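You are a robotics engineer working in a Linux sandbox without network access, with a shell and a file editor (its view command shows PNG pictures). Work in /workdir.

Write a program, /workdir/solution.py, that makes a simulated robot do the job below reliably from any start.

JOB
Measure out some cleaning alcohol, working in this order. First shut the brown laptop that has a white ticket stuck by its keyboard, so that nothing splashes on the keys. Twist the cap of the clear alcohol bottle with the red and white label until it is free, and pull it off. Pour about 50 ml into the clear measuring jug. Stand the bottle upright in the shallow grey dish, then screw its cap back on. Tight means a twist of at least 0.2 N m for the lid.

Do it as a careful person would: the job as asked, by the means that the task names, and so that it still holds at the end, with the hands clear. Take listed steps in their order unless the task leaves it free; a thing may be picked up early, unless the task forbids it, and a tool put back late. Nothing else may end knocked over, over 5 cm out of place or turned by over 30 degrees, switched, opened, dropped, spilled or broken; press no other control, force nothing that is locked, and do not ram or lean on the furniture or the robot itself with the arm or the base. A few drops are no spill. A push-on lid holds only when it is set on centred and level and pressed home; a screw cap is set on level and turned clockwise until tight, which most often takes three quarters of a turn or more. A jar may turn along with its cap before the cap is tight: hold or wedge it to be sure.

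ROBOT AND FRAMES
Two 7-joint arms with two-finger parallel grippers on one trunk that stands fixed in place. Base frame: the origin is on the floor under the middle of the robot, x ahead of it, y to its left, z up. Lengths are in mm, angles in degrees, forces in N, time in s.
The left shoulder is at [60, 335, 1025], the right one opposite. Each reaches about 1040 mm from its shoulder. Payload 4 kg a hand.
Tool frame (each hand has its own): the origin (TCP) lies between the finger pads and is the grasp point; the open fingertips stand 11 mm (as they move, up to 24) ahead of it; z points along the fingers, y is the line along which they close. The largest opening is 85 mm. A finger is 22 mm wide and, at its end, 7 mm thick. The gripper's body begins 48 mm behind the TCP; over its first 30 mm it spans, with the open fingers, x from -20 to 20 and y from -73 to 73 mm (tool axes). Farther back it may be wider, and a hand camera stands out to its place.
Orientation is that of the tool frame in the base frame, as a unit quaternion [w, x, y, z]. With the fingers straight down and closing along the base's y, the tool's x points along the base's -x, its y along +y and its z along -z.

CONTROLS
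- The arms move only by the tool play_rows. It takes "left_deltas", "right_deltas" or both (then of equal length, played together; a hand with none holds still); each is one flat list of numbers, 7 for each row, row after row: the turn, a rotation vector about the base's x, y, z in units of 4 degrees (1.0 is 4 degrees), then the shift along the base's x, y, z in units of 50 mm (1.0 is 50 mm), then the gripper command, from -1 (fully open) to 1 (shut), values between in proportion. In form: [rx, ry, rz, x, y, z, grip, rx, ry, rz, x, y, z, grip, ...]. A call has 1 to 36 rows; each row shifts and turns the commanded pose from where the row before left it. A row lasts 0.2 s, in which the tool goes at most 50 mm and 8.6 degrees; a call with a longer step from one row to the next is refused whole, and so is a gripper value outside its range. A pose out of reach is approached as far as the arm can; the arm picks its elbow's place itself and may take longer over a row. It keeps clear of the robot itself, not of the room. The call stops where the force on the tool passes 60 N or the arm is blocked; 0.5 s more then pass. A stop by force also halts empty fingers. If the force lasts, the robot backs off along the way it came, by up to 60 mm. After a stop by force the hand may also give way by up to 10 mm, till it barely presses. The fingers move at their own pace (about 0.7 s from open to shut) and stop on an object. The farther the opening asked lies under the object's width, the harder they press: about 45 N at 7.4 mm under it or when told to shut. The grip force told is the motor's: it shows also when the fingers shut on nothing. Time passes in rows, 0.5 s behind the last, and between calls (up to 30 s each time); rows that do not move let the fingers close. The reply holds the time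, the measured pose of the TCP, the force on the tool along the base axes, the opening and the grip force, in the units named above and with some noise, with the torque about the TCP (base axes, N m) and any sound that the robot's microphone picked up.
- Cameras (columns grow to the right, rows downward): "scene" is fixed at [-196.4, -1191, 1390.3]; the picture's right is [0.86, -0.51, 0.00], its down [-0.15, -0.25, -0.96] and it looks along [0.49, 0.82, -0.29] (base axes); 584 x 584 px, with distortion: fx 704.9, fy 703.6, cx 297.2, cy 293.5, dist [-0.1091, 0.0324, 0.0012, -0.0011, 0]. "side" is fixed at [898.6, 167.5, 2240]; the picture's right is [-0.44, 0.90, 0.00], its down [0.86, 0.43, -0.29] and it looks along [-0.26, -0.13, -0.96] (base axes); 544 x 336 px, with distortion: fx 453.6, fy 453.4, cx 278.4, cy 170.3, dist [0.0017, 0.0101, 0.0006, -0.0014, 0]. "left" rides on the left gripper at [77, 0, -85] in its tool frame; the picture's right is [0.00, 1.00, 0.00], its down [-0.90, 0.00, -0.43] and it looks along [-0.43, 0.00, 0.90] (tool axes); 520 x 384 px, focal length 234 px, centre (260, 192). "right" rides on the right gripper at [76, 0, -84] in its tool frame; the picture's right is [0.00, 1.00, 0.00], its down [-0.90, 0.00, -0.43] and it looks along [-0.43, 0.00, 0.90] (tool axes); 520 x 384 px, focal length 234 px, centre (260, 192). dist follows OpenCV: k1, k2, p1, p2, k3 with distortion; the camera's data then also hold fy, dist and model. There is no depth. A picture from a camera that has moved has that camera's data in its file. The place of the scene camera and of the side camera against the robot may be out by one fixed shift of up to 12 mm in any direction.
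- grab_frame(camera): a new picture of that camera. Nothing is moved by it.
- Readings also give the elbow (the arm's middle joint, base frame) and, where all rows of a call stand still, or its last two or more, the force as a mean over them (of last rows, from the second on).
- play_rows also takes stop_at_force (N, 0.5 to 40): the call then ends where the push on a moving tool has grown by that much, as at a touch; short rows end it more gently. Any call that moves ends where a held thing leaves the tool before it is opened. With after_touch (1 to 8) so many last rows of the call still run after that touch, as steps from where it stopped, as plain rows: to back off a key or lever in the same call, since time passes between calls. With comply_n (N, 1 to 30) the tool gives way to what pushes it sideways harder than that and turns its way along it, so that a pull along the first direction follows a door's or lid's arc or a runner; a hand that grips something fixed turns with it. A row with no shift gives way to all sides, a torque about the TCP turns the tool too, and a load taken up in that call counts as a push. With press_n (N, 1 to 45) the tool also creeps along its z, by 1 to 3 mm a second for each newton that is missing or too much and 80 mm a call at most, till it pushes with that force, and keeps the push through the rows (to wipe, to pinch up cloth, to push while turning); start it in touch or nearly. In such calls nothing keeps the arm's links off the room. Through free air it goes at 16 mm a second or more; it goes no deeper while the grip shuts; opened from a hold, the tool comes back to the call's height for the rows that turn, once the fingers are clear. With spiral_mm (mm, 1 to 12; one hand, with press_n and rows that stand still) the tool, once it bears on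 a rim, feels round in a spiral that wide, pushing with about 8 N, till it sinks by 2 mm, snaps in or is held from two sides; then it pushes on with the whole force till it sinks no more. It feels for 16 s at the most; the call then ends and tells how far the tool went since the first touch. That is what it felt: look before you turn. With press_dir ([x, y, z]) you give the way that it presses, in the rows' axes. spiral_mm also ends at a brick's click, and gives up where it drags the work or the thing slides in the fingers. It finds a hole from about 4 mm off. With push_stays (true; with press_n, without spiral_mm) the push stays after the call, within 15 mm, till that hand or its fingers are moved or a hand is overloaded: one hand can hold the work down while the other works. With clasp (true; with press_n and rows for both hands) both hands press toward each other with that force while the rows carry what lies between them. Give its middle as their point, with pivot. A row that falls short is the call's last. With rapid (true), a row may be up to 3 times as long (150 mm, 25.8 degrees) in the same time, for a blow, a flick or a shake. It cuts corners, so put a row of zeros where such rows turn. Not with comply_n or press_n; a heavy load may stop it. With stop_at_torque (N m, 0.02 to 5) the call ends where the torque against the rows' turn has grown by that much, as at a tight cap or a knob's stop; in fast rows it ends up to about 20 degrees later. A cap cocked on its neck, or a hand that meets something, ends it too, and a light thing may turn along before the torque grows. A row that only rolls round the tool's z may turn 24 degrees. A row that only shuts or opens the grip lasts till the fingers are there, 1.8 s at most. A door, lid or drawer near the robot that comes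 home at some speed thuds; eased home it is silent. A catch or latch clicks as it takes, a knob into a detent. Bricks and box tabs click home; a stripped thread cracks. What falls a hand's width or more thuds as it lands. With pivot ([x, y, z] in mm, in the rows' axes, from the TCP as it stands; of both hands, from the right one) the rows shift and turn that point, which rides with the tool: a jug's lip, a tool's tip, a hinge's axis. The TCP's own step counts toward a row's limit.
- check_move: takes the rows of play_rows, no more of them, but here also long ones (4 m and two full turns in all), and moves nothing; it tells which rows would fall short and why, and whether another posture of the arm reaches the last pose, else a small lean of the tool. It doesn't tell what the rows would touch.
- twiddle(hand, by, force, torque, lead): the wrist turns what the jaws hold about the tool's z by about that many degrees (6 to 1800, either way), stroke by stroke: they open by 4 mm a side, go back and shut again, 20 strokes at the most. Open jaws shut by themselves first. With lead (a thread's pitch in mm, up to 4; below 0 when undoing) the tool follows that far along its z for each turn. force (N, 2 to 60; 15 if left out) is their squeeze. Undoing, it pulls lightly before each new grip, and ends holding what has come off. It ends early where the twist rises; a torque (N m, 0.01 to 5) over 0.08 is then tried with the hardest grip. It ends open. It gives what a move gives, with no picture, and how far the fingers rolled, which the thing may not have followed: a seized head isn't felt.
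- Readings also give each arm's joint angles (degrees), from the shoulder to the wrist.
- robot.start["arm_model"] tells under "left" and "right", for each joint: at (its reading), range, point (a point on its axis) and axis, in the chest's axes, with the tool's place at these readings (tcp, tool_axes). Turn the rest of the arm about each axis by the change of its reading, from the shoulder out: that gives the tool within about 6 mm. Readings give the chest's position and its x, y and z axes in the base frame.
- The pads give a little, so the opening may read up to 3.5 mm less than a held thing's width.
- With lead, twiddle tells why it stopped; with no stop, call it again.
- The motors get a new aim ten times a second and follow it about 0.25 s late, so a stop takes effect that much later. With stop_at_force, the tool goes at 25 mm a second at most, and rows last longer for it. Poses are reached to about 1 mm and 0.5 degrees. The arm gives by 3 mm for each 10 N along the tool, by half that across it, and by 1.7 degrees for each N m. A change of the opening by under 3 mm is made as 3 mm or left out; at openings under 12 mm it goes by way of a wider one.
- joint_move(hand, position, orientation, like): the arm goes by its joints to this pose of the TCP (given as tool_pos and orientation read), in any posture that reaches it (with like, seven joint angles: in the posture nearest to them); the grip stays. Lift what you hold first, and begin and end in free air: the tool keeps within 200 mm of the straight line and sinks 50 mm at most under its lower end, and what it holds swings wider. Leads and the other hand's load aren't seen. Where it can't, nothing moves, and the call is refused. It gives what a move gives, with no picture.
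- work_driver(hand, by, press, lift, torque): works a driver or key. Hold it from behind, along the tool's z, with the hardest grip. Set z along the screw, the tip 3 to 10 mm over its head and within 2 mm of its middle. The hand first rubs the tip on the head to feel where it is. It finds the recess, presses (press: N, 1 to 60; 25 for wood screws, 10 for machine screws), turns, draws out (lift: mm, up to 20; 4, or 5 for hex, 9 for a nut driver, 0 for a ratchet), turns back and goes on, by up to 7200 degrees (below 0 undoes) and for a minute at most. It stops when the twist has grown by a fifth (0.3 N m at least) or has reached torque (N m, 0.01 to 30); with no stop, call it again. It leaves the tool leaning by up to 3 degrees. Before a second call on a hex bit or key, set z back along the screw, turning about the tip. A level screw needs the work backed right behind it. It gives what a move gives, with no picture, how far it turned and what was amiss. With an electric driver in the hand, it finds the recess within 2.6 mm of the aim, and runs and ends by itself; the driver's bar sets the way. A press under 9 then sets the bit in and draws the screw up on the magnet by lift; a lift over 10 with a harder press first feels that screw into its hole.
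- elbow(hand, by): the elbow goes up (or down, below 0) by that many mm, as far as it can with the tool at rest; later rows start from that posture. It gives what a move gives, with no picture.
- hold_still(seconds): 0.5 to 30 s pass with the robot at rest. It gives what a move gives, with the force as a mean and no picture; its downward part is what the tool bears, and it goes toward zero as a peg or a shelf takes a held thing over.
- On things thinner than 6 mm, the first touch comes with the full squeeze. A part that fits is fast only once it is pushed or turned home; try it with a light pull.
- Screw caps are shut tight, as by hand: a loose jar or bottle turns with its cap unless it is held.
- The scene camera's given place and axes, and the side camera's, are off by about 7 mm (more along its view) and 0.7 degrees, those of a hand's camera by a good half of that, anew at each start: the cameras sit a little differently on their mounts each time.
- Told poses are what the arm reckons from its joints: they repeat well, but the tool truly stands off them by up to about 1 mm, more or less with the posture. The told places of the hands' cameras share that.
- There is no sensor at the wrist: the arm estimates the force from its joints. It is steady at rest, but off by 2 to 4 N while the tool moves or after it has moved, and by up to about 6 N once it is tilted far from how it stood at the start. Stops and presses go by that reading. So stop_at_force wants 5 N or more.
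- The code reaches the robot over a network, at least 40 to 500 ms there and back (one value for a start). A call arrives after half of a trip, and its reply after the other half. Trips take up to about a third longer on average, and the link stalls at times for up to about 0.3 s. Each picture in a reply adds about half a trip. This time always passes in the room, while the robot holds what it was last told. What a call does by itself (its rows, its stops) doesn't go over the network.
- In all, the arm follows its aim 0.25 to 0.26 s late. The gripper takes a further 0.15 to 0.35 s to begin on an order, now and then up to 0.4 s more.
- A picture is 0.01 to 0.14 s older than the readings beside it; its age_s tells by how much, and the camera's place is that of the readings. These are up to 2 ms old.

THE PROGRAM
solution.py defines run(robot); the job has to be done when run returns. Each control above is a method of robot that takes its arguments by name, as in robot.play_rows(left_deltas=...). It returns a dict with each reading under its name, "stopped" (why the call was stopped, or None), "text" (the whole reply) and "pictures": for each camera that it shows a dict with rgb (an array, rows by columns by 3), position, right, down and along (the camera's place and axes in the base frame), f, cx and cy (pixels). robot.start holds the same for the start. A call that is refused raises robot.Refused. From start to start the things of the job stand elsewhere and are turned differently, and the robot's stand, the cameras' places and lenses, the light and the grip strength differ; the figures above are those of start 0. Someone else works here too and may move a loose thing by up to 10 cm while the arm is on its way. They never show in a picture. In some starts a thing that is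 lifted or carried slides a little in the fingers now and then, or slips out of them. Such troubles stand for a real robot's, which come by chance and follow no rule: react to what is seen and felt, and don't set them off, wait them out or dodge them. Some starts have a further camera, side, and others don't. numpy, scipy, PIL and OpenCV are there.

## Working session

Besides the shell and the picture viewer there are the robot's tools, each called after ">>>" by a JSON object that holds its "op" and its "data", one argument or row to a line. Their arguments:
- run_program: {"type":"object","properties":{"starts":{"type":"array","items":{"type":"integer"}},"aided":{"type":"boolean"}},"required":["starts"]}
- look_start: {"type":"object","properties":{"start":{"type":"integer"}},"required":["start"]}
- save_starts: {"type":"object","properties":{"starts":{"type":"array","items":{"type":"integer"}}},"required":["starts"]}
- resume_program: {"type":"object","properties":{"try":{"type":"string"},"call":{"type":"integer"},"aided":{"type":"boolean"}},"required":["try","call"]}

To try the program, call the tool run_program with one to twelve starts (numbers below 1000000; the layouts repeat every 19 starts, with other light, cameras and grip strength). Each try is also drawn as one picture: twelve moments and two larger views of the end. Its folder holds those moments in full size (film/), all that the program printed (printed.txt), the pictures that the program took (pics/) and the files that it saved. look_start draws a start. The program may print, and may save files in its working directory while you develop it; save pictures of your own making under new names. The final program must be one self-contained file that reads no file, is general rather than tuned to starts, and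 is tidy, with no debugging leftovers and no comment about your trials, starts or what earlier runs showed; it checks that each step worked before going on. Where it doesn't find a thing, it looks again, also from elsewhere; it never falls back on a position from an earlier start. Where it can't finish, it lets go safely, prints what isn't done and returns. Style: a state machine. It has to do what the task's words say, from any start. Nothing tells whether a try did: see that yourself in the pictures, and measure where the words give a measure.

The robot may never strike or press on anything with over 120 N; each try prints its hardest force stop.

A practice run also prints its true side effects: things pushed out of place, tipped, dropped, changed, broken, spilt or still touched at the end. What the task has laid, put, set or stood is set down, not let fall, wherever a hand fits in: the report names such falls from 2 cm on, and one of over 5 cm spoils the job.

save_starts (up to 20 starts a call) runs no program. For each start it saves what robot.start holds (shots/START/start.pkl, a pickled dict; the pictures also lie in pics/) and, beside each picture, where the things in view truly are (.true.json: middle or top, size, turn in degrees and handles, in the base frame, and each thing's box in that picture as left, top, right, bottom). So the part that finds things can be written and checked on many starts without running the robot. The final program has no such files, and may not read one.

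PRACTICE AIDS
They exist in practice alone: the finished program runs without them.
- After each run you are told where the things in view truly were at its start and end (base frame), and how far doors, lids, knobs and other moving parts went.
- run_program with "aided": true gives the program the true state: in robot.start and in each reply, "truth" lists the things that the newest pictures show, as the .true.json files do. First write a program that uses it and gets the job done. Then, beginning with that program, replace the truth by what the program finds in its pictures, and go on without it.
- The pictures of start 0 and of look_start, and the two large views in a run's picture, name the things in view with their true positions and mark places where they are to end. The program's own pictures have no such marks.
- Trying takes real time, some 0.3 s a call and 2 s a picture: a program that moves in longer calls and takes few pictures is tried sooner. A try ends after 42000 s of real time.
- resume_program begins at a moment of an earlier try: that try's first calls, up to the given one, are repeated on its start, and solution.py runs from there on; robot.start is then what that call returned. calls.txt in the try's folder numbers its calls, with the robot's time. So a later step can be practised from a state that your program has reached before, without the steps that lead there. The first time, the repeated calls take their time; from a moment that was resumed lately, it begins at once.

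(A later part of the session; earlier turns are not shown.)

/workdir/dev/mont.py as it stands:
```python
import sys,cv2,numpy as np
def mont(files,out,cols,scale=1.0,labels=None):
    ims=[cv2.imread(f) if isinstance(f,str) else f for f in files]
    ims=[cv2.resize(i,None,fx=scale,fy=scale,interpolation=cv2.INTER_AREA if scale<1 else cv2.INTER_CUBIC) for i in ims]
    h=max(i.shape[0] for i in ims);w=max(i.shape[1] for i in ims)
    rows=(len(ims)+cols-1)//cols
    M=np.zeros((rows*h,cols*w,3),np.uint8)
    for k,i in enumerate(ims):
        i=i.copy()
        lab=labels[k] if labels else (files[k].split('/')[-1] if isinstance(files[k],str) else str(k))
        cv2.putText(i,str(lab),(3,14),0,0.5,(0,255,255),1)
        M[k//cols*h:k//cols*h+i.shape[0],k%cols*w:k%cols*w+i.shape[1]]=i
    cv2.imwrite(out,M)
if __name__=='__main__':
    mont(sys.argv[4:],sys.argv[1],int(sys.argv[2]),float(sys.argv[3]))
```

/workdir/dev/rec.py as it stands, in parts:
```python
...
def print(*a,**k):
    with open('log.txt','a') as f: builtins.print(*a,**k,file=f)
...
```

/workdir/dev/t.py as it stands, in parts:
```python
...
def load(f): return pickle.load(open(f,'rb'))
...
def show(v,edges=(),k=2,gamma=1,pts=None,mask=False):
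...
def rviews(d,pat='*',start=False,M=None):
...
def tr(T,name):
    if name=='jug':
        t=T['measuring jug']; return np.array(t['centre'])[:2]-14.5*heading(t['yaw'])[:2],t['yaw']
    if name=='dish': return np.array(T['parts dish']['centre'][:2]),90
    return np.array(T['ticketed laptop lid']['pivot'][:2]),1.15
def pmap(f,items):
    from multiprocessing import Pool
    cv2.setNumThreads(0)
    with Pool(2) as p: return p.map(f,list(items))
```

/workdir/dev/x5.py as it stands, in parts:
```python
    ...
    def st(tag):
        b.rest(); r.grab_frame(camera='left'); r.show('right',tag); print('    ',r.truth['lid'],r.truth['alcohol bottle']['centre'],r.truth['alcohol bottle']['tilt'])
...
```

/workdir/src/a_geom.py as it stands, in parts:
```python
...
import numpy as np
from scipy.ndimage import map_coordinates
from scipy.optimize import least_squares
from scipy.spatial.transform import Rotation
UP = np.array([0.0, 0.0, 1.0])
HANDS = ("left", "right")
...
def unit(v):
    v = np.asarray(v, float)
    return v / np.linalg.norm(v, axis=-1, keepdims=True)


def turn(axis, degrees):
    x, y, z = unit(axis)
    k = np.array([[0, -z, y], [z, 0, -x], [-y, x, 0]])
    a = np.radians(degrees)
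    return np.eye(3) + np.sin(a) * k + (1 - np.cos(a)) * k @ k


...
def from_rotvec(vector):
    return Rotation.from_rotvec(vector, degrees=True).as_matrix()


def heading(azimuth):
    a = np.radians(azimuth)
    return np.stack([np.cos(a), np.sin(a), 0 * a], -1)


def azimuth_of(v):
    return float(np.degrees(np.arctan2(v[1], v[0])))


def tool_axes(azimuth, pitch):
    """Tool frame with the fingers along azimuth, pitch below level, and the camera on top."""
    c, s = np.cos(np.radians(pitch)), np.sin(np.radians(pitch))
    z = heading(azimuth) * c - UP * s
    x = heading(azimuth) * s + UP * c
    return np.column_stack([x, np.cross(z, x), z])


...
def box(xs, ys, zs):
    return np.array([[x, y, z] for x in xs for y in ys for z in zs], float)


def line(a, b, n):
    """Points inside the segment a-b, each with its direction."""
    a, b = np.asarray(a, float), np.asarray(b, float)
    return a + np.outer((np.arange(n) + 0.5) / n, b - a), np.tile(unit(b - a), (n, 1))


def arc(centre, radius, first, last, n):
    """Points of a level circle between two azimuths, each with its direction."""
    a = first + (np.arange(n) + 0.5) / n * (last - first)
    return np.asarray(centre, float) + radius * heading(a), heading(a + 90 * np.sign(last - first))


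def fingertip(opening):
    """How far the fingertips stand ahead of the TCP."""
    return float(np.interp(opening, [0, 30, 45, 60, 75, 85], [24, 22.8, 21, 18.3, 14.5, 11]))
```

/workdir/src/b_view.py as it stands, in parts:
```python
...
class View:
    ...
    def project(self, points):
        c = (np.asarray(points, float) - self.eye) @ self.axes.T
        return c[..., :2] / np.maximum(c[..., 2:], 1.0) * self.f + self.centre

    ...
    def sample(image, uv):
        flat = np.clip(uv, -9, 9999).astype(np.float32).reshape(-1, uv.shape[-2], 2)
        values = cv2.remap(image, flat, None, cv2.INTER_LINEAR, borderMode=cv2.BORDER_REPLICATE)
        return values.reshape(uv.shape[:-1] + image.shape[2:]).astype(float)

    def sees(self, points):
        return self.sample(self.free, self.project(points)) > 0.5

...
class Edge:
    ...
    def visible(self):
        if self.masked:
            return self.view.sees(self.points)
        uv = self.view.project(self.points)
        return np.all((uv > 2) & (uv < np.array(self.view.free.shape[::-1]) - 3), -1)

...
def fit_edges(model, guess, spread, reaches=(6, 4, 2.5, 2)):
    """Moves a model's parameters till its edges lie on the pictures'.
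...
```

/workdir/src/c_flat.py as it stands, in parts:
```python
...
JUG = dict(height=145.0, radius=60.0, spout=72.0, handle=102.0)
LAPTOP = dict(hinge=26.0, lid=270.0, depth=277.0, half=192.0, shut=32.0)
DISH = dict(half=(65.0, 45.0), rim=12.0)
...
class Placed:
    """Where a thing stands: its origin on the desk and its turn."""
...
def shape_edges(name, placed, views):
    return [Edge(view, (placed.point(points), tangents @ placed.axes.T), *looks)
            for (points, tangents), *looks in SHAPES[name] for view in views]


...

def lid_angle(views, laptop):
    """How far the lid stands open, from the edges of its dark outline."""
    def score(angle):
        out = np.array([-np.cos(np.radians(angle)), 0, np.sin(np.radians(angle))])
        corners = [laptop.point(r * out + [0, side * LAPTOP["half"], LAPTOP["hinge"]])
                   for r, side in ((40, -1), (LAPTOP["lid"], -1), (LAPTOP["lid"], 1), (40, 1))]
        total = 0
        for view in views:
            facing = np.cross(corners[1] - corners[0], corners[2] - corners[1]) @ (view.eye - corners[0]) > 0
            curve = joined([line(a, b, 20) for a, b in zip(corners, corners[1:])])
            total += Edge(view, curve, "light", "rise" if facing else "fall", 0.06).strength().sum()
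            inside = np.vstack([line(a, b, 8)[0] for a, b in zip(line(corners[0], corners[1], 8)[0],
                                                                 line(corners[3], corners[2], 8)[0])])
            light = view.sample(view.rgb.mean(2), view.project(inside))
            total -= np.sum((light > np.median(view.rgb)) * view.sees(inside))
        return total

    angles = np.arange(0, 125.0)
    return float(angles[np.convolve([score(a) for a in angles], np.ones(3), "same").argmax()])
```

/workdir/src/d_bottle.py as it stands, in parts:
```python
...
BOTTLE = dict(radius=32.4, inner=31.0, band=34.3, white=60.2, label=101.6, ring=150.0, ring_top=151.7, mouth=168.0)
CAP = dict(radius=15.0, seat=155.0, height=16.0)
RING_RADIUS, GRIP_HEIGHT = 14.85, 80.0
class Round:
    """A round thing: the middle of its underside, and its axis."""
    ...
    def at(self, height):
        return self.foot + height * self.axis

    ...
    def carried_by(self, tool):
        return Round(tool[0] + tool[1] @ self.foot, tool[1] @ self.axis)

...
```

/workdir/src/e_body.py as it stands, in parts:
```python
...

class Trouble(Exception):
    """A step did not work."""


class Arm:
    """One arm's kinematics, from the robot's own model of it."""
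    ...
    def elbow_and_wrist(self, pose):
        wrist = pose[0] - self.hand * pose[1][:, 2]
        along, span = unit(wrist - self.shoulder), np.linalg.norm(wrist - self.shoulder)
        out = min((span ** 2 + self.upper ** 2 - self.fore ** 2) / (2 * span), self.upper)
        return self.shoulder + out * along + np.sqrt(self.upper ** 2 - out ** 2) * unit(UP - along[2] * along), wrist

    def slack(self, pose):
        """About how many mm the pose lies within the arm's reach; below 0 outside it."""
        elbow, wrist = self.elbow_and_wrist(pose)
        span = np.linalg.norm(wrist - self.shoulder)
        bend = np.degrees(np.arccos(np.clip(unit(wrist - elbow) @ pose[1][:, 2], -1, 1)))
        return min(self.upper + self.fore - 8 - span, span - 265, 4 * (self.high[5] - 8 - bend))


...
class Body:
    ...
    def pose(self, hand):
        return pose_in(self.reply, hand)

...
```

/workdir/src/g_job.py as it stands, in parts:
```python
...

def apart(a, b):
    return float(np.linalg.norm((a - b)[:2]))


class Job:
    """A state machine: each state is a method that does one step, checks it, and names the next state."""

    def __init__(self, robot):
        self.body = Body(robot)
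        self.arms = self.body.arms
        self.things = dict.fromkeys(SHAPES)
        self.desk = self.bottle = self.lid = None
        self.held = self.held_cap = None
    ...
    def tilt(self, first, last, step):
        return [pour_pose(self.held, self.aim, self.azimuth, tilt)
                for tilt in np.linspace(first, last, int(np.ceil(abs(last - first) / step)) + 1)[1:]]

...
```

View /workdir/runs/016_start124/film.png

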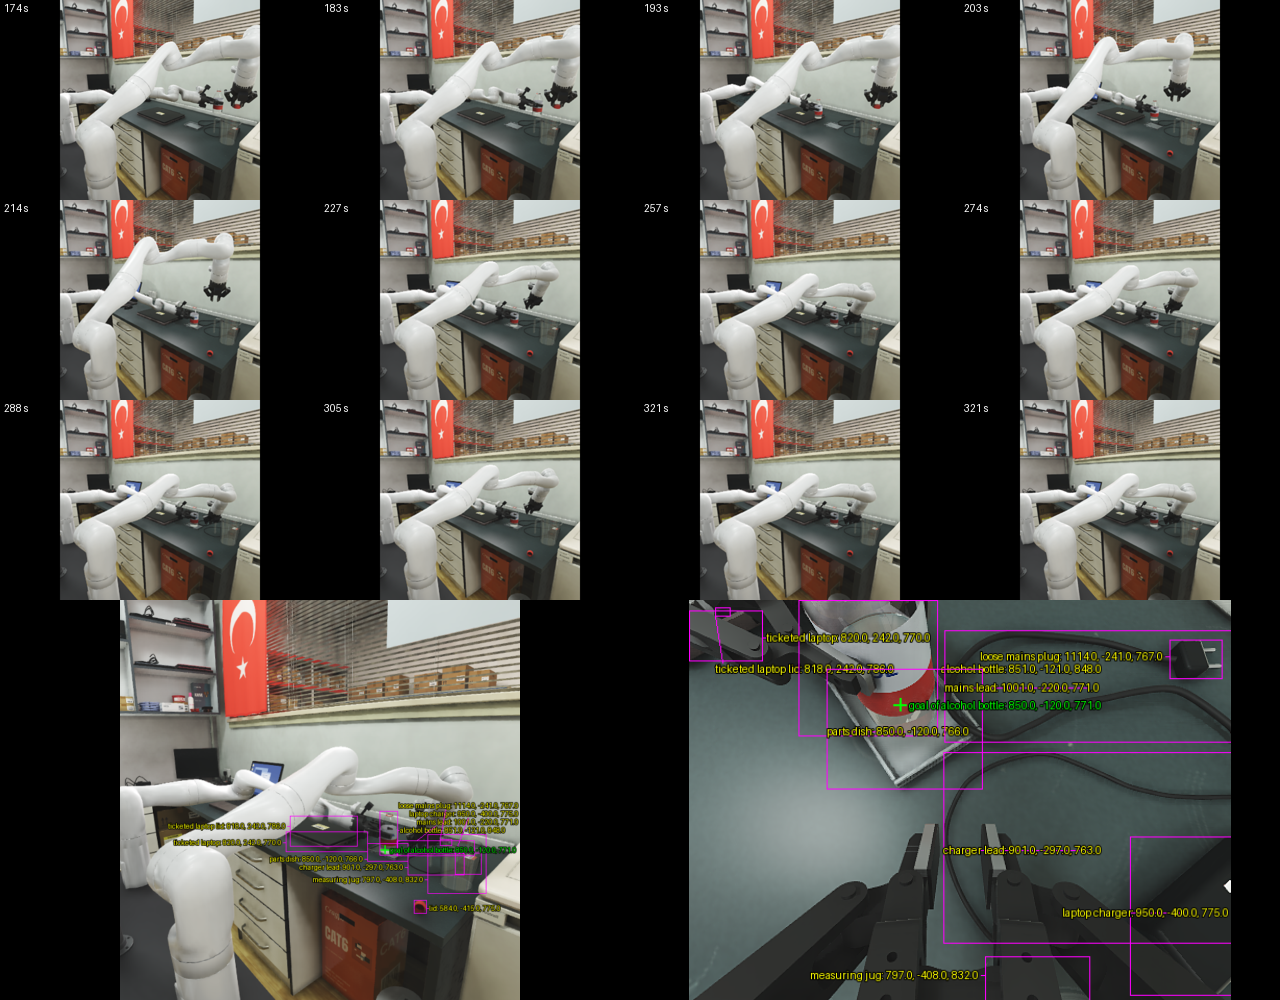

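View /workdir/view/m.png

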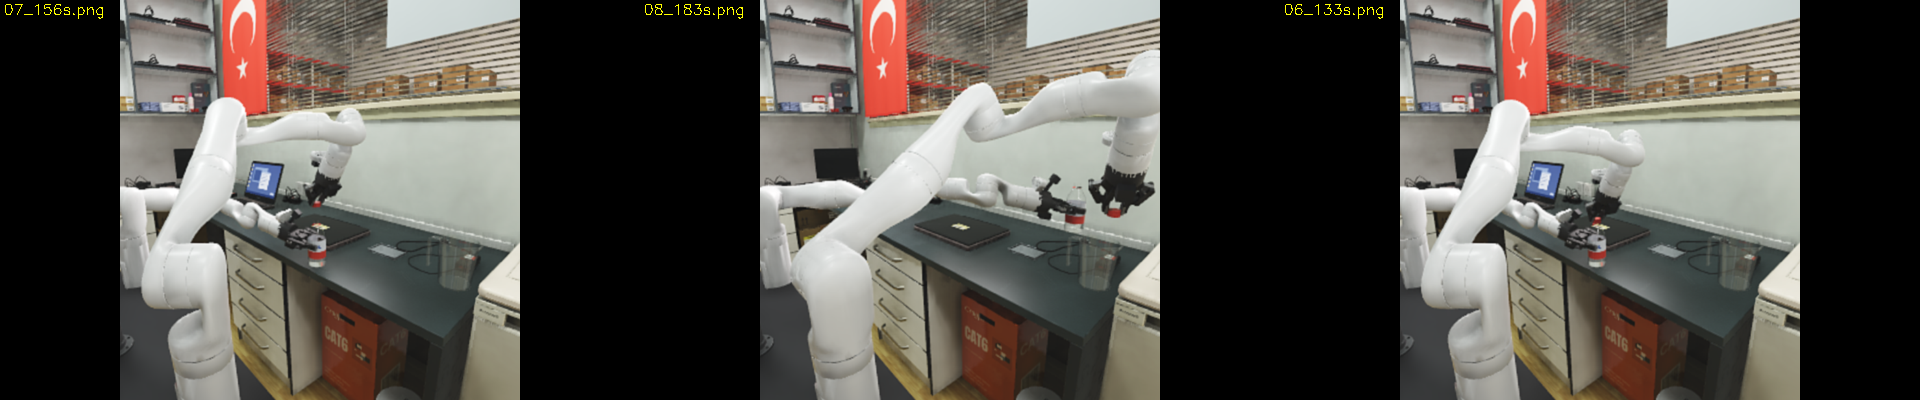

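```bash
cd /workdir; cat > src/f_plan.py <<'E'


# ---------------------------------------------------------------- poses

HOLD_PITCH, CAP_PITCH = 12.0, 50.0
CAP_IN_TOOL = Round([-11.6, 0, 23.3], tool_axes(0, CAP_PITCH).T @ UP)
STREAM_THROW, RIM_ROOM = 20.0, 10.0
WATCH_HEIGHT, WATCH_BACK = 300.0, 195.0


# Bodies are rows of spheres: x, y, z and radius.

def hand_body(pose, opening):
    gap = opening / 2
    fingers = [(0, side * y, z, r) for side in (1, -1)
               for y, z, r in ((gap + 2, 12, 12), (gap + 8, -15, 16), (30 + gap * 0.55, -50, 26))]
    rest = [(-10, 0, -100, 45), (75, 0, -95, 28), (45, 0, -145, 45)] + [(0, 0, z, 48) for z in (-150, -200, -255, -310)]
    spheres = np.array(fingers + rest, float)
    return np.column_stack([spheres[:, :3] @ pose[1].T + pose[0], spheres[:, 3]])


def arm_body(arm, pose, opening):
    forearm = line(*arm.elbow_and_wrist(pose), 5)[0]
    return np.vstack([hand_body(pose, opening), np.column_stack([forearm, np.full(5, 50)])])


def bottle_body(bottle):
    return np.array([[*bottle.at(height), r] for height, r in ((25, 34), (60, 34), (95, 34), (130, 24), (158, 17))])


def jug_body(jug):
    """The jug with room for its handle on every side."""
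    return np.array([[*(jug.origin + out * heading(azimuth) + height * UP), r] for azimuth in range(0, 360, 24)
                     for out, height, r in ((58, 133, 14), (78, 105, 24), (70, 55, 28))])


def room(a, b):
    return float((np.linalg.norm(a[:, None, :3] - b[:, :3], axis=2) - a[:, None, 3] - b[:, 3]).min())


def surface(body):
    ways = unit(box((-1, 0.01, 1), (-1, 0, 1), (-1, 0, 1)))
    return (body[:, None, :3] + body[:, None, 3:] * ways).reshape(-1, 3)


def aligning(a, b):
    """The smallest turn that takes the direction a to b."""
    return from_rotvec(np.degrees(np.arccos(np.clip(a @ b, -1, 1))) * unit(np.cross(a, b) + [1e-9, 0, 0]))


def moved(pose, by):
    return pose[0] + by, pose[1]


def holding(held, target, azimuth, pitch):
    """The tool's pose that puts a round thing, given in the tool's frame, at the target."""
    axes = tool_axes(azimuth, pitch)
    axes = aligning(axes @ held.axis, target.axis) @ axes
    return target.foot - axes @ held.foot, axes


def grasp_pose(foot, azimuth, back=0.0):
    return foot + GRIP_HEIGHT * UP - back * heading(azimuth), tool_axes(azimuth, HOLD_PITCH)


def cap_pose(underside, azimuth, held=CAP_IN_TOOL):
    return holding(held, Round(underside), azimuth, CAP_PITCH)


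def stroke_range(arm, bottle, hold_azimuth):
    """The azimuths between which the right hand can turn the cap, beside the holding hand."""
    natural = azimuth_of(bottle.foot - arm.shoulder)
    free = [a for a in np.arange(natural - 45, natural + 61, 5) if a > hold_azimuth + 38
            and min(arm.slack(cap_pose(bottle.at(CAP["seat"] + up), a)) for up in (0, 40)) > 8]
    return (free[0], min(free[-1], free[0] + 90)) if free else (natural, natural)


def hold_azimuth(arms, foot, jug):
    """From where the left hand best holds the bottle at this place."""
    obstacle = jug_body(jug)

    def merit(azimuth):
        poses = [grasp_pose(foot, azimuth, back) for back in (0, 65, 130)]
        slack = min(arms["left"].slack(pose) for pose in poses)
        free = min(room(hand_body(pose, 85), obstacle) for pose in poses)
        low, high = stroke_range(arms["right"], Round(foot), azimuth)
        return 3 * min(slack, 14) + 3 * min(free, 25) + 0.5 * (high - low) - 0.2 * abs(azimuth + 70)

    return max(np.arange(-120, 1, 5.0), key=merit)


def pour_pose(held, aim, azimuth, tilt):
    """The left tool's pose at a tilt. It turns about a point from which the stream falls on the aim
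    while the lower knuckle stays over the jug's rim."""
    upright = holding(held, Round((0, 0, 0)), azimuth, HOLD_PITCH)
    level = np.zeros(3), turn(heading(azimuth), 90) @ upright[1]
    stream = held.carried_by(level).at(BOTTLE["mouth"]) + STREAM_THROW * heading(azimuth - 90)
    over = max(-surface(hand_body(level, 60))[:, 2].min(), upright[0][2]) + RIM_ROOM
    return aim - stream * [1, 1, 0] + (JUG["height"] + over) * UP, turn(heading(azimuth), tilt) @ upright[1]


def pour_plan(arm, held, jug):
    """The aim on the jug's floor, as near its middle as the arm reaches, the left hand's azimuth,
    and by how much the jug is still too far away."""
    natural = azimuth_of(jug.origin - arm.shoulder)

    def slack(aim, azimuth):
        return min(arm.slack(pour_pose(held, aim, azimuth, tilt)) for tilt in (0, 50, 95))

    for nearer in range(0, 29, 4):
        aim = jug.origin - nearer * heading(natural)
        azimuth = max(natural + np.arange(-20, 31, 2), key=lambda a: min(slack(aim, a), 40) - 0.1 * abs(a - natural))
        if slack(aim, azimuth) > 12:
            break
    return aim, azimuth, max(8 - slack(aim, azimuth), 0)


def rim_pose(arm, jug):
    """The right tool's pose round the jug's wall, on a side away from the handle and the spout."""
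    natural = azimuth_of(jug.origin - arm.shoulder)

    def posed(azimuth, side):
        axes = turn(heading(azimuth), -6 * side) @ tool_axes(azimuth, 55)
        corner = jug.origin + (JUG["radius"] - 3) * heading(azimuth + 90 * side) + (JUG["height"] - 17) * UP
        return corner - axes @ [-11, 0, fingertip(0)], axes

    def merit(choice):
        across = abs(np.sin(np.radians(choice[0] + 90 * choice[1] - jug.yaw)))
        return 100 * across + 2 * min(arm.slack(posed(*choice)), 30) - 0.2 * abs(choice[0] - natural)

    return posed(*max([(natural + a, side) for a in range(-50, 51, 10) for side in (1, -1)], key=merit))


def cap_azimuth(arm, spot, obstacles):
    """From where the right hand best comes down on a place on the desk, and how much room it has there."""
    natural = azimuth_of(spot - arm.shoulder)

    def free(azimuth):
        poses = [cap_pose(spot + up * UP, azimuth) for up in (0, 60, 130, 200)]
        return min(min(arm.slack(pose), room(hand_body(pose, 45), obstacles)) for pose in poses)

    azimuth = max(natural + np.arange(-60, 91, 15), key=lambda a: min(free(a), 45) - 0.05 * abs(a - natural - 15))
    return azimuth, free(azimuth)


def vantages(arm, target, obstacles):
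    """Poses, the best first, from which the right hand's camera looks down on a place on the desk."""
    natural = azimuth_of(target - arm.shoulder)

    def posed(azimuth):
        return target + WATCH_HEIGHT * UP - WATCH_BACK * heading(azimuth), tool_axes(azimuth, CAP_PITCH)

    def merit(azimuth):
        free = room(arm_body(arm, posed(azimuth), 85), obstacles)
        return 2 * min(arm.slack(posed(azimuth)), 50) + 2 * min(free, 90) - 0.3 * abs(azimuth - natural - 20)

    return [posed(azimuth) for azimuth in sorted(natural + np.arange(-30, 101, 13), key=merit, reverse=True)]


def free_spot(arm, views, things, near, obstacles):
    """A bare place for the cap on the desk, in front of the dish and well back from the desk's edge."""
    laptop, dish = things["laptop"], things["dish"]
    spots = dish.origin + box(range(-200, -39, 20), range(-200, 121, 20), (0,)) @ laptop.axes.T
    disc = np.vstack([r * heading(np.arange(0, 360, 15)) for r in np.arange(3, 40, 3)])

    def guess(spot):
        own = laptop.own(spot)
        beside_laptop = max(-LAPTOP["depth"] - own[0], abs(own[1]) - LAPTOP["half"])
        beside_dish = np.max(np.abs(dish.own(spot)[:2]) - DISH["half"])
        return (3 * min(beside_laptop, beside_dish, 45) - 400 * roughness(views, spot + disc)
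                + 0.25 * own[0] - 0.1 * np.linalg.norm((spot - near)[:2]))

    def merit(spot):
        return guess(spot) + 3 * min(cap_azimuth(arm, spot, obstacles)[1], 35)

    roomy = [spot for spot in spots if room(np.array([[*(spot + 60 * UP), 30]]), obstacles) > 15]
    return max(sorted(roomy or spots, key=guess, reverse=True)[:30], key=merit)
E
python3 - <<'E'
p='/workdir/src/e_body.py'; s=open(p).read()
s=s.replace('''        """About how many mm the pose lies within the arm's reach; below 0 outside it."""
        elbow, wrist = self.elbow_and_wrist(pose)
        span = np.linalg.norm(wrist - self.shoulder)
        bend = np.degrees(np.arccos(np.clip(unit(wrist - elbow) @ pose[1][:, 2], -1, 1)))
        return min(self.upper + self.fore - 8 - span, span - 265, 4 * (self.high[5] - 8 - bend))''','''        """About how many mm the pose lies within what the arm reaches and can lift itself from; below 0 outside it."""
        elbow, wrist = self.elbow_and_wrist(pose)
        span = np.linalg.norm(wrist - self.shoulder)
        bend = np.degrees(np.arccos(np.clip(unit(wrist - elbow) @ pose[1][:, 2], -1, 1)))
        lever = 0.6 * apart(wrist, self.shoulder) + 0.4 * apart(pose[0], self.shoulder)
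        return min(self.upper + self.fore - 8 - span, span - 265, 4 * (self.high[5] - 8 - bend), LONGEST_LEVER - lever)''')
s=s.replace('''class Trouble(Exception):''','''LONGEST_LEVER = 800.0


class Trouble(Exception):''')
open(p,'w').write(s)
p='/workdir/src/a_geom.py'; s=open(p).read()
s=s.replace('''def turn(axis, degrees):''','''def apart(a, b):
    """The level distance between two places."""
    return float(np.linalg.norm((a - b)[:2]))


def turn(axis, degrees):''')
a=s.index('def arc('); b=s.index('def fingertip')
s=s[:a]+s[b:]
s=s.replace('from scipy.ndimage import map_coordinates\n','')
open(p,'w').write(s)
p='/workdir/src/g_job.py'; s=open(p).read()
a=s.index('def apart('); b=s.index('class Job')
s=s[:a]+s[b:]
open(p,'w').write(s)
p='/workdir/src/c_flat.py'; s=open(p).read()
s=s.replace('''def lid_angle(views''','''def still_there(name, view, placed):
    """Whether the edges of a partly hidden thing lie where they did."""
    def model(p):
        return shape_edges(name, Placed(p[0], p[1], placed.origin[2], p[2]), [view])

    p, shares = fit_edges(model, (*placed.origin[:2], placed.yaw), (3, 3, 3), (3, 2.5))
    seen = np.array([e.visible().sum() for e in model(p)])
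    return shares @ seen > 0.45 * max(seen.sum(), 14) and apart(p, placed.origin) < 7


def roughness(views, points):
    """The share of a patch of desk that shows edges, in the picture in which it looks barest."""
    def share(view):
        light = view.sample(view.layers["light"], view.project(points) + np.array([[[0, 0]], [[2, 0]], [[0, 2]]]))
        return np.mean((np.ptp(light, axis=0) > 0.07) | ~view.sees(points))

    return min(share(view) for view in views)


def lid_angle(views''')
open(p,'w').write(s)
E
grep -n 'arc(' src/*.py
cat > /tmp/pl.py <<'E'
exec(open('/workdir/dev/t.py').read())
HELD=Round(tool_axes(0,12).T@(-80*UP),tool_axes(0,12).T@UP)
def one(s):
    d=glob.glob(f'runs/0[01][089]_start{s}')[0]; st=load(d+'/start.pkl'); V=rviews(d,'*')[:3]; T=rviews(d)[-1].truth
    arms={h:Arm(st['arm_model'][h],np.array(st['chest position'])) for h in HANDS}
    xy,yaw=tr(T,'jug'); jug=Placed(*xy,760,yaw); dish=Placed(*tr(T,'dish')[0],760,90); foot=np.append(T['alcohol bottle']['centre'][:2],760)
    things=dict(jug=jug,dish=dish,laptop=Placed(*tr(T,'l')[0],760,1.15))
    t=time.time(); aim,az,short=pour_plan(arms['left'],HELD,jug); t1=time.time()-t
    t=time.time(); a1=hold_azimuth(arms,foot,jug); t2=time.time()-t; a2=hold_azimuth(arms,dish.origin,jug)
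    ob=np.vstack([jug_body(jug),bottle_body(Round(foot)),bottle_body(Round(dish.origin)),arm_body(arms['left'],grasp_pose(foot,a1),60),arm_body(arms['left'],grasp_pose(dish.origin,a2),60)])
    t=time.time(); sp=free_spot(arms['right'],V,things,foot,ob); t3=time.time()-t; ca,fr=cap_azimuth(arms['right'],sp,ob)
    disc = np.vstack([r * heading(np.arange(0, 360, 15)) for r in np.arange(3, 40, 3)])
    im=show(V[2],(),1,.8,pts=sp+disc[-24:])
    return '%d pour pull %d az %d short %d z %d| a1 %d %s a2 %d sl %d %s| spot %s az %d room %d rough %.2f | t %.1f %.1f %.1f'%(s,apart(aim,jug.origin),az,short,pour_pose(HELD,aim,az,0)[0][2],a1,np.round(stroke_range(arms['right'],Round(foot),a1)),a2,arms['left'].slack(grasp_pose(dish.origin,a2)),np.round(stroke_range(arms['right'],Round(dish.origin),a2)),(sp-dish.origin)[:2].round(),ca,fr,roughness(V,sp+disc),t1,t2,t3),im
R=pmap(one,range(100,119))
for r in R: print(r[0])
mont([r[1][:300] for r in R],'view/m.png',5,.7)
E
python3 /tmp/pl.py
```

```text
100 pour pull 0 az -45 short 0 z 995| a1 -70 [-22.  68.] a2 -70 sl 58 [-29.  61.]| spot [-200.   -4.] az 20 room 36 rough 0.00 | t 0.0 0.1 0.1
101 pour pull 0 az -45 short 0 z 995| a1 -70 [-14.  76.] a2 -70 sl 69 [-26.  64.]| spot [-99. -42.] az 33 room 35 rough 0.00 | t 0.0 0.1 0.2
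102 pour pull 0 az -44 short 0 z 995| a1 -85 [-22.  68.] a2 -70 sl 58 [-29.  61.]| spot [ -98. -122.] az 82 room 43 rough 0.03 | t 0.0 0.1 0.2
103 pour pull 0 az -45 short 0 z 995| a1 -70 [-6. 84.] a2 -70 sl 124 [-21.  69.]| spot [-121.   58.] az 47 room 7 rough 0.00 | t 0.0 0.1 0.2
104 pour pull 0 az -56 short 0 z 995| a1 -70 [-31.  59.] a2 -70 sl 60 [-31.  59.]| spot [-199.  -44.] az -22 room 4 rough 0.00 | t 0.0 0.1 0.1
105 pour pull 27 az -29 short 37 z 995| a1 -70 [-13.  77.] a2 -65 sl 25 [-25.  60.]| spot [-99. -42.] az 58 room 34 rough 0.00 | t 0.1 0.1 0.2
106 pour pull 0 az -51 short 0 z 995| a1 -70 [-7. 83.] a2 -70 sl 124 [-21.  69.]| spot [-99. -62.] az 112 room 25 rough 0.00 | t 0.0 0.1 0.2
107 pour pull 0 az -57 short 0 z 995| a1 -70 [-29.  61.] a2 -70 sl 103 [-30.  60.]| spot [-78. -82.] az -12 room -28 rough 0.02 | t 0.0 0.1 0.0
108 pour pull 0 az -45 short 0 z 995| a1 -70 [-22.  68.] a2 -60 sl 17 [-19.  61.]| spot [ -76. -202.] az 71 room 8 rough 0.10 | t 0.0 0.1 0.2
109 pour pull 0 az -65 short 0 z 995| a1 -80 [-14.  76.] a2 -70 sl 144 [-29.  61.]| spot [-99. -62.] az -9 room 34 rough 0.00 | t 0.0 0.1 0.2
110 pour pull 0 az -57 short 0 z 995| a1 -70 [-32.  58.] a2 -70 sl 103 [-30.  60.]| spot [ -78. -102.] az 0 room -30 rough 0.00 | t 0.0 0.1 0.1
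111 pour pull 0 az -49 short 0 z 995| a1 -70 [ 5. 95.] a2 -70 sl 165 [-23.  67.]| spot [-142.   97.] az 35 room 36 rough 0.00 | t 0.0 0.1 0.2
112 pour pull 27 az -33 short 5 z 995| a1 -70 [-18.  72.] a2 -70 sl 39 [-28.  62.]| spot [-99. -62.] az 8 room 42 rough 0.00 | t 0.1 0.1 0.2
113 pour pull 0 az -38 short 0 z 995| a1 -70 [-16.  74.] a2 -70 sl 84 [-32.  58.]| spot [-99. -62.] az 24 room 46 rough 0.00 | t 0.0 0.1 0.2
114 pour pull 0 az -61 short 0 z 995| a1 -70 [ 4. 94.] a2 -70 sl 150 [-27.  63.]| spot [-142.   97.] az 31 room 37 rough 0.00 | t 0.0 0.1 0.2
115 pour pull 0 az -53 short 0 z 995| a1 -70 [-27.  63.] a2 -45 sl 15 [-2. 58.]| spot [ -78. -122.] az 74 room 11 rough 0.02 | t 0.0 0.1 0.2
116 pour pull 0 az -58 short 0 z 995| a1 -70 [-1. 89.] a2 -70 sl 128 [-31.  59.]| spot [-142.   97.] az 27 room 37 rough 0.00 | t 0.0 0.1 0.2
117 pour pull 0 az -50 short 0 z 995| a1 -70 [ 4. 94.] a2 -70 sl 124 [-21.  69.]| spot [-142.   77.] az 20 room 37 rough 0.00 | t 0.0 0.1 0.2
118 pour pull 0 az -56 short 0 z 995| a1 -70 [-20.  70.] a2 -70 sl 84 [-32.  58.]| spot [-99. -62.] az 9 room 38 rough 0.00 | t 0.0 0.1 0.2
```

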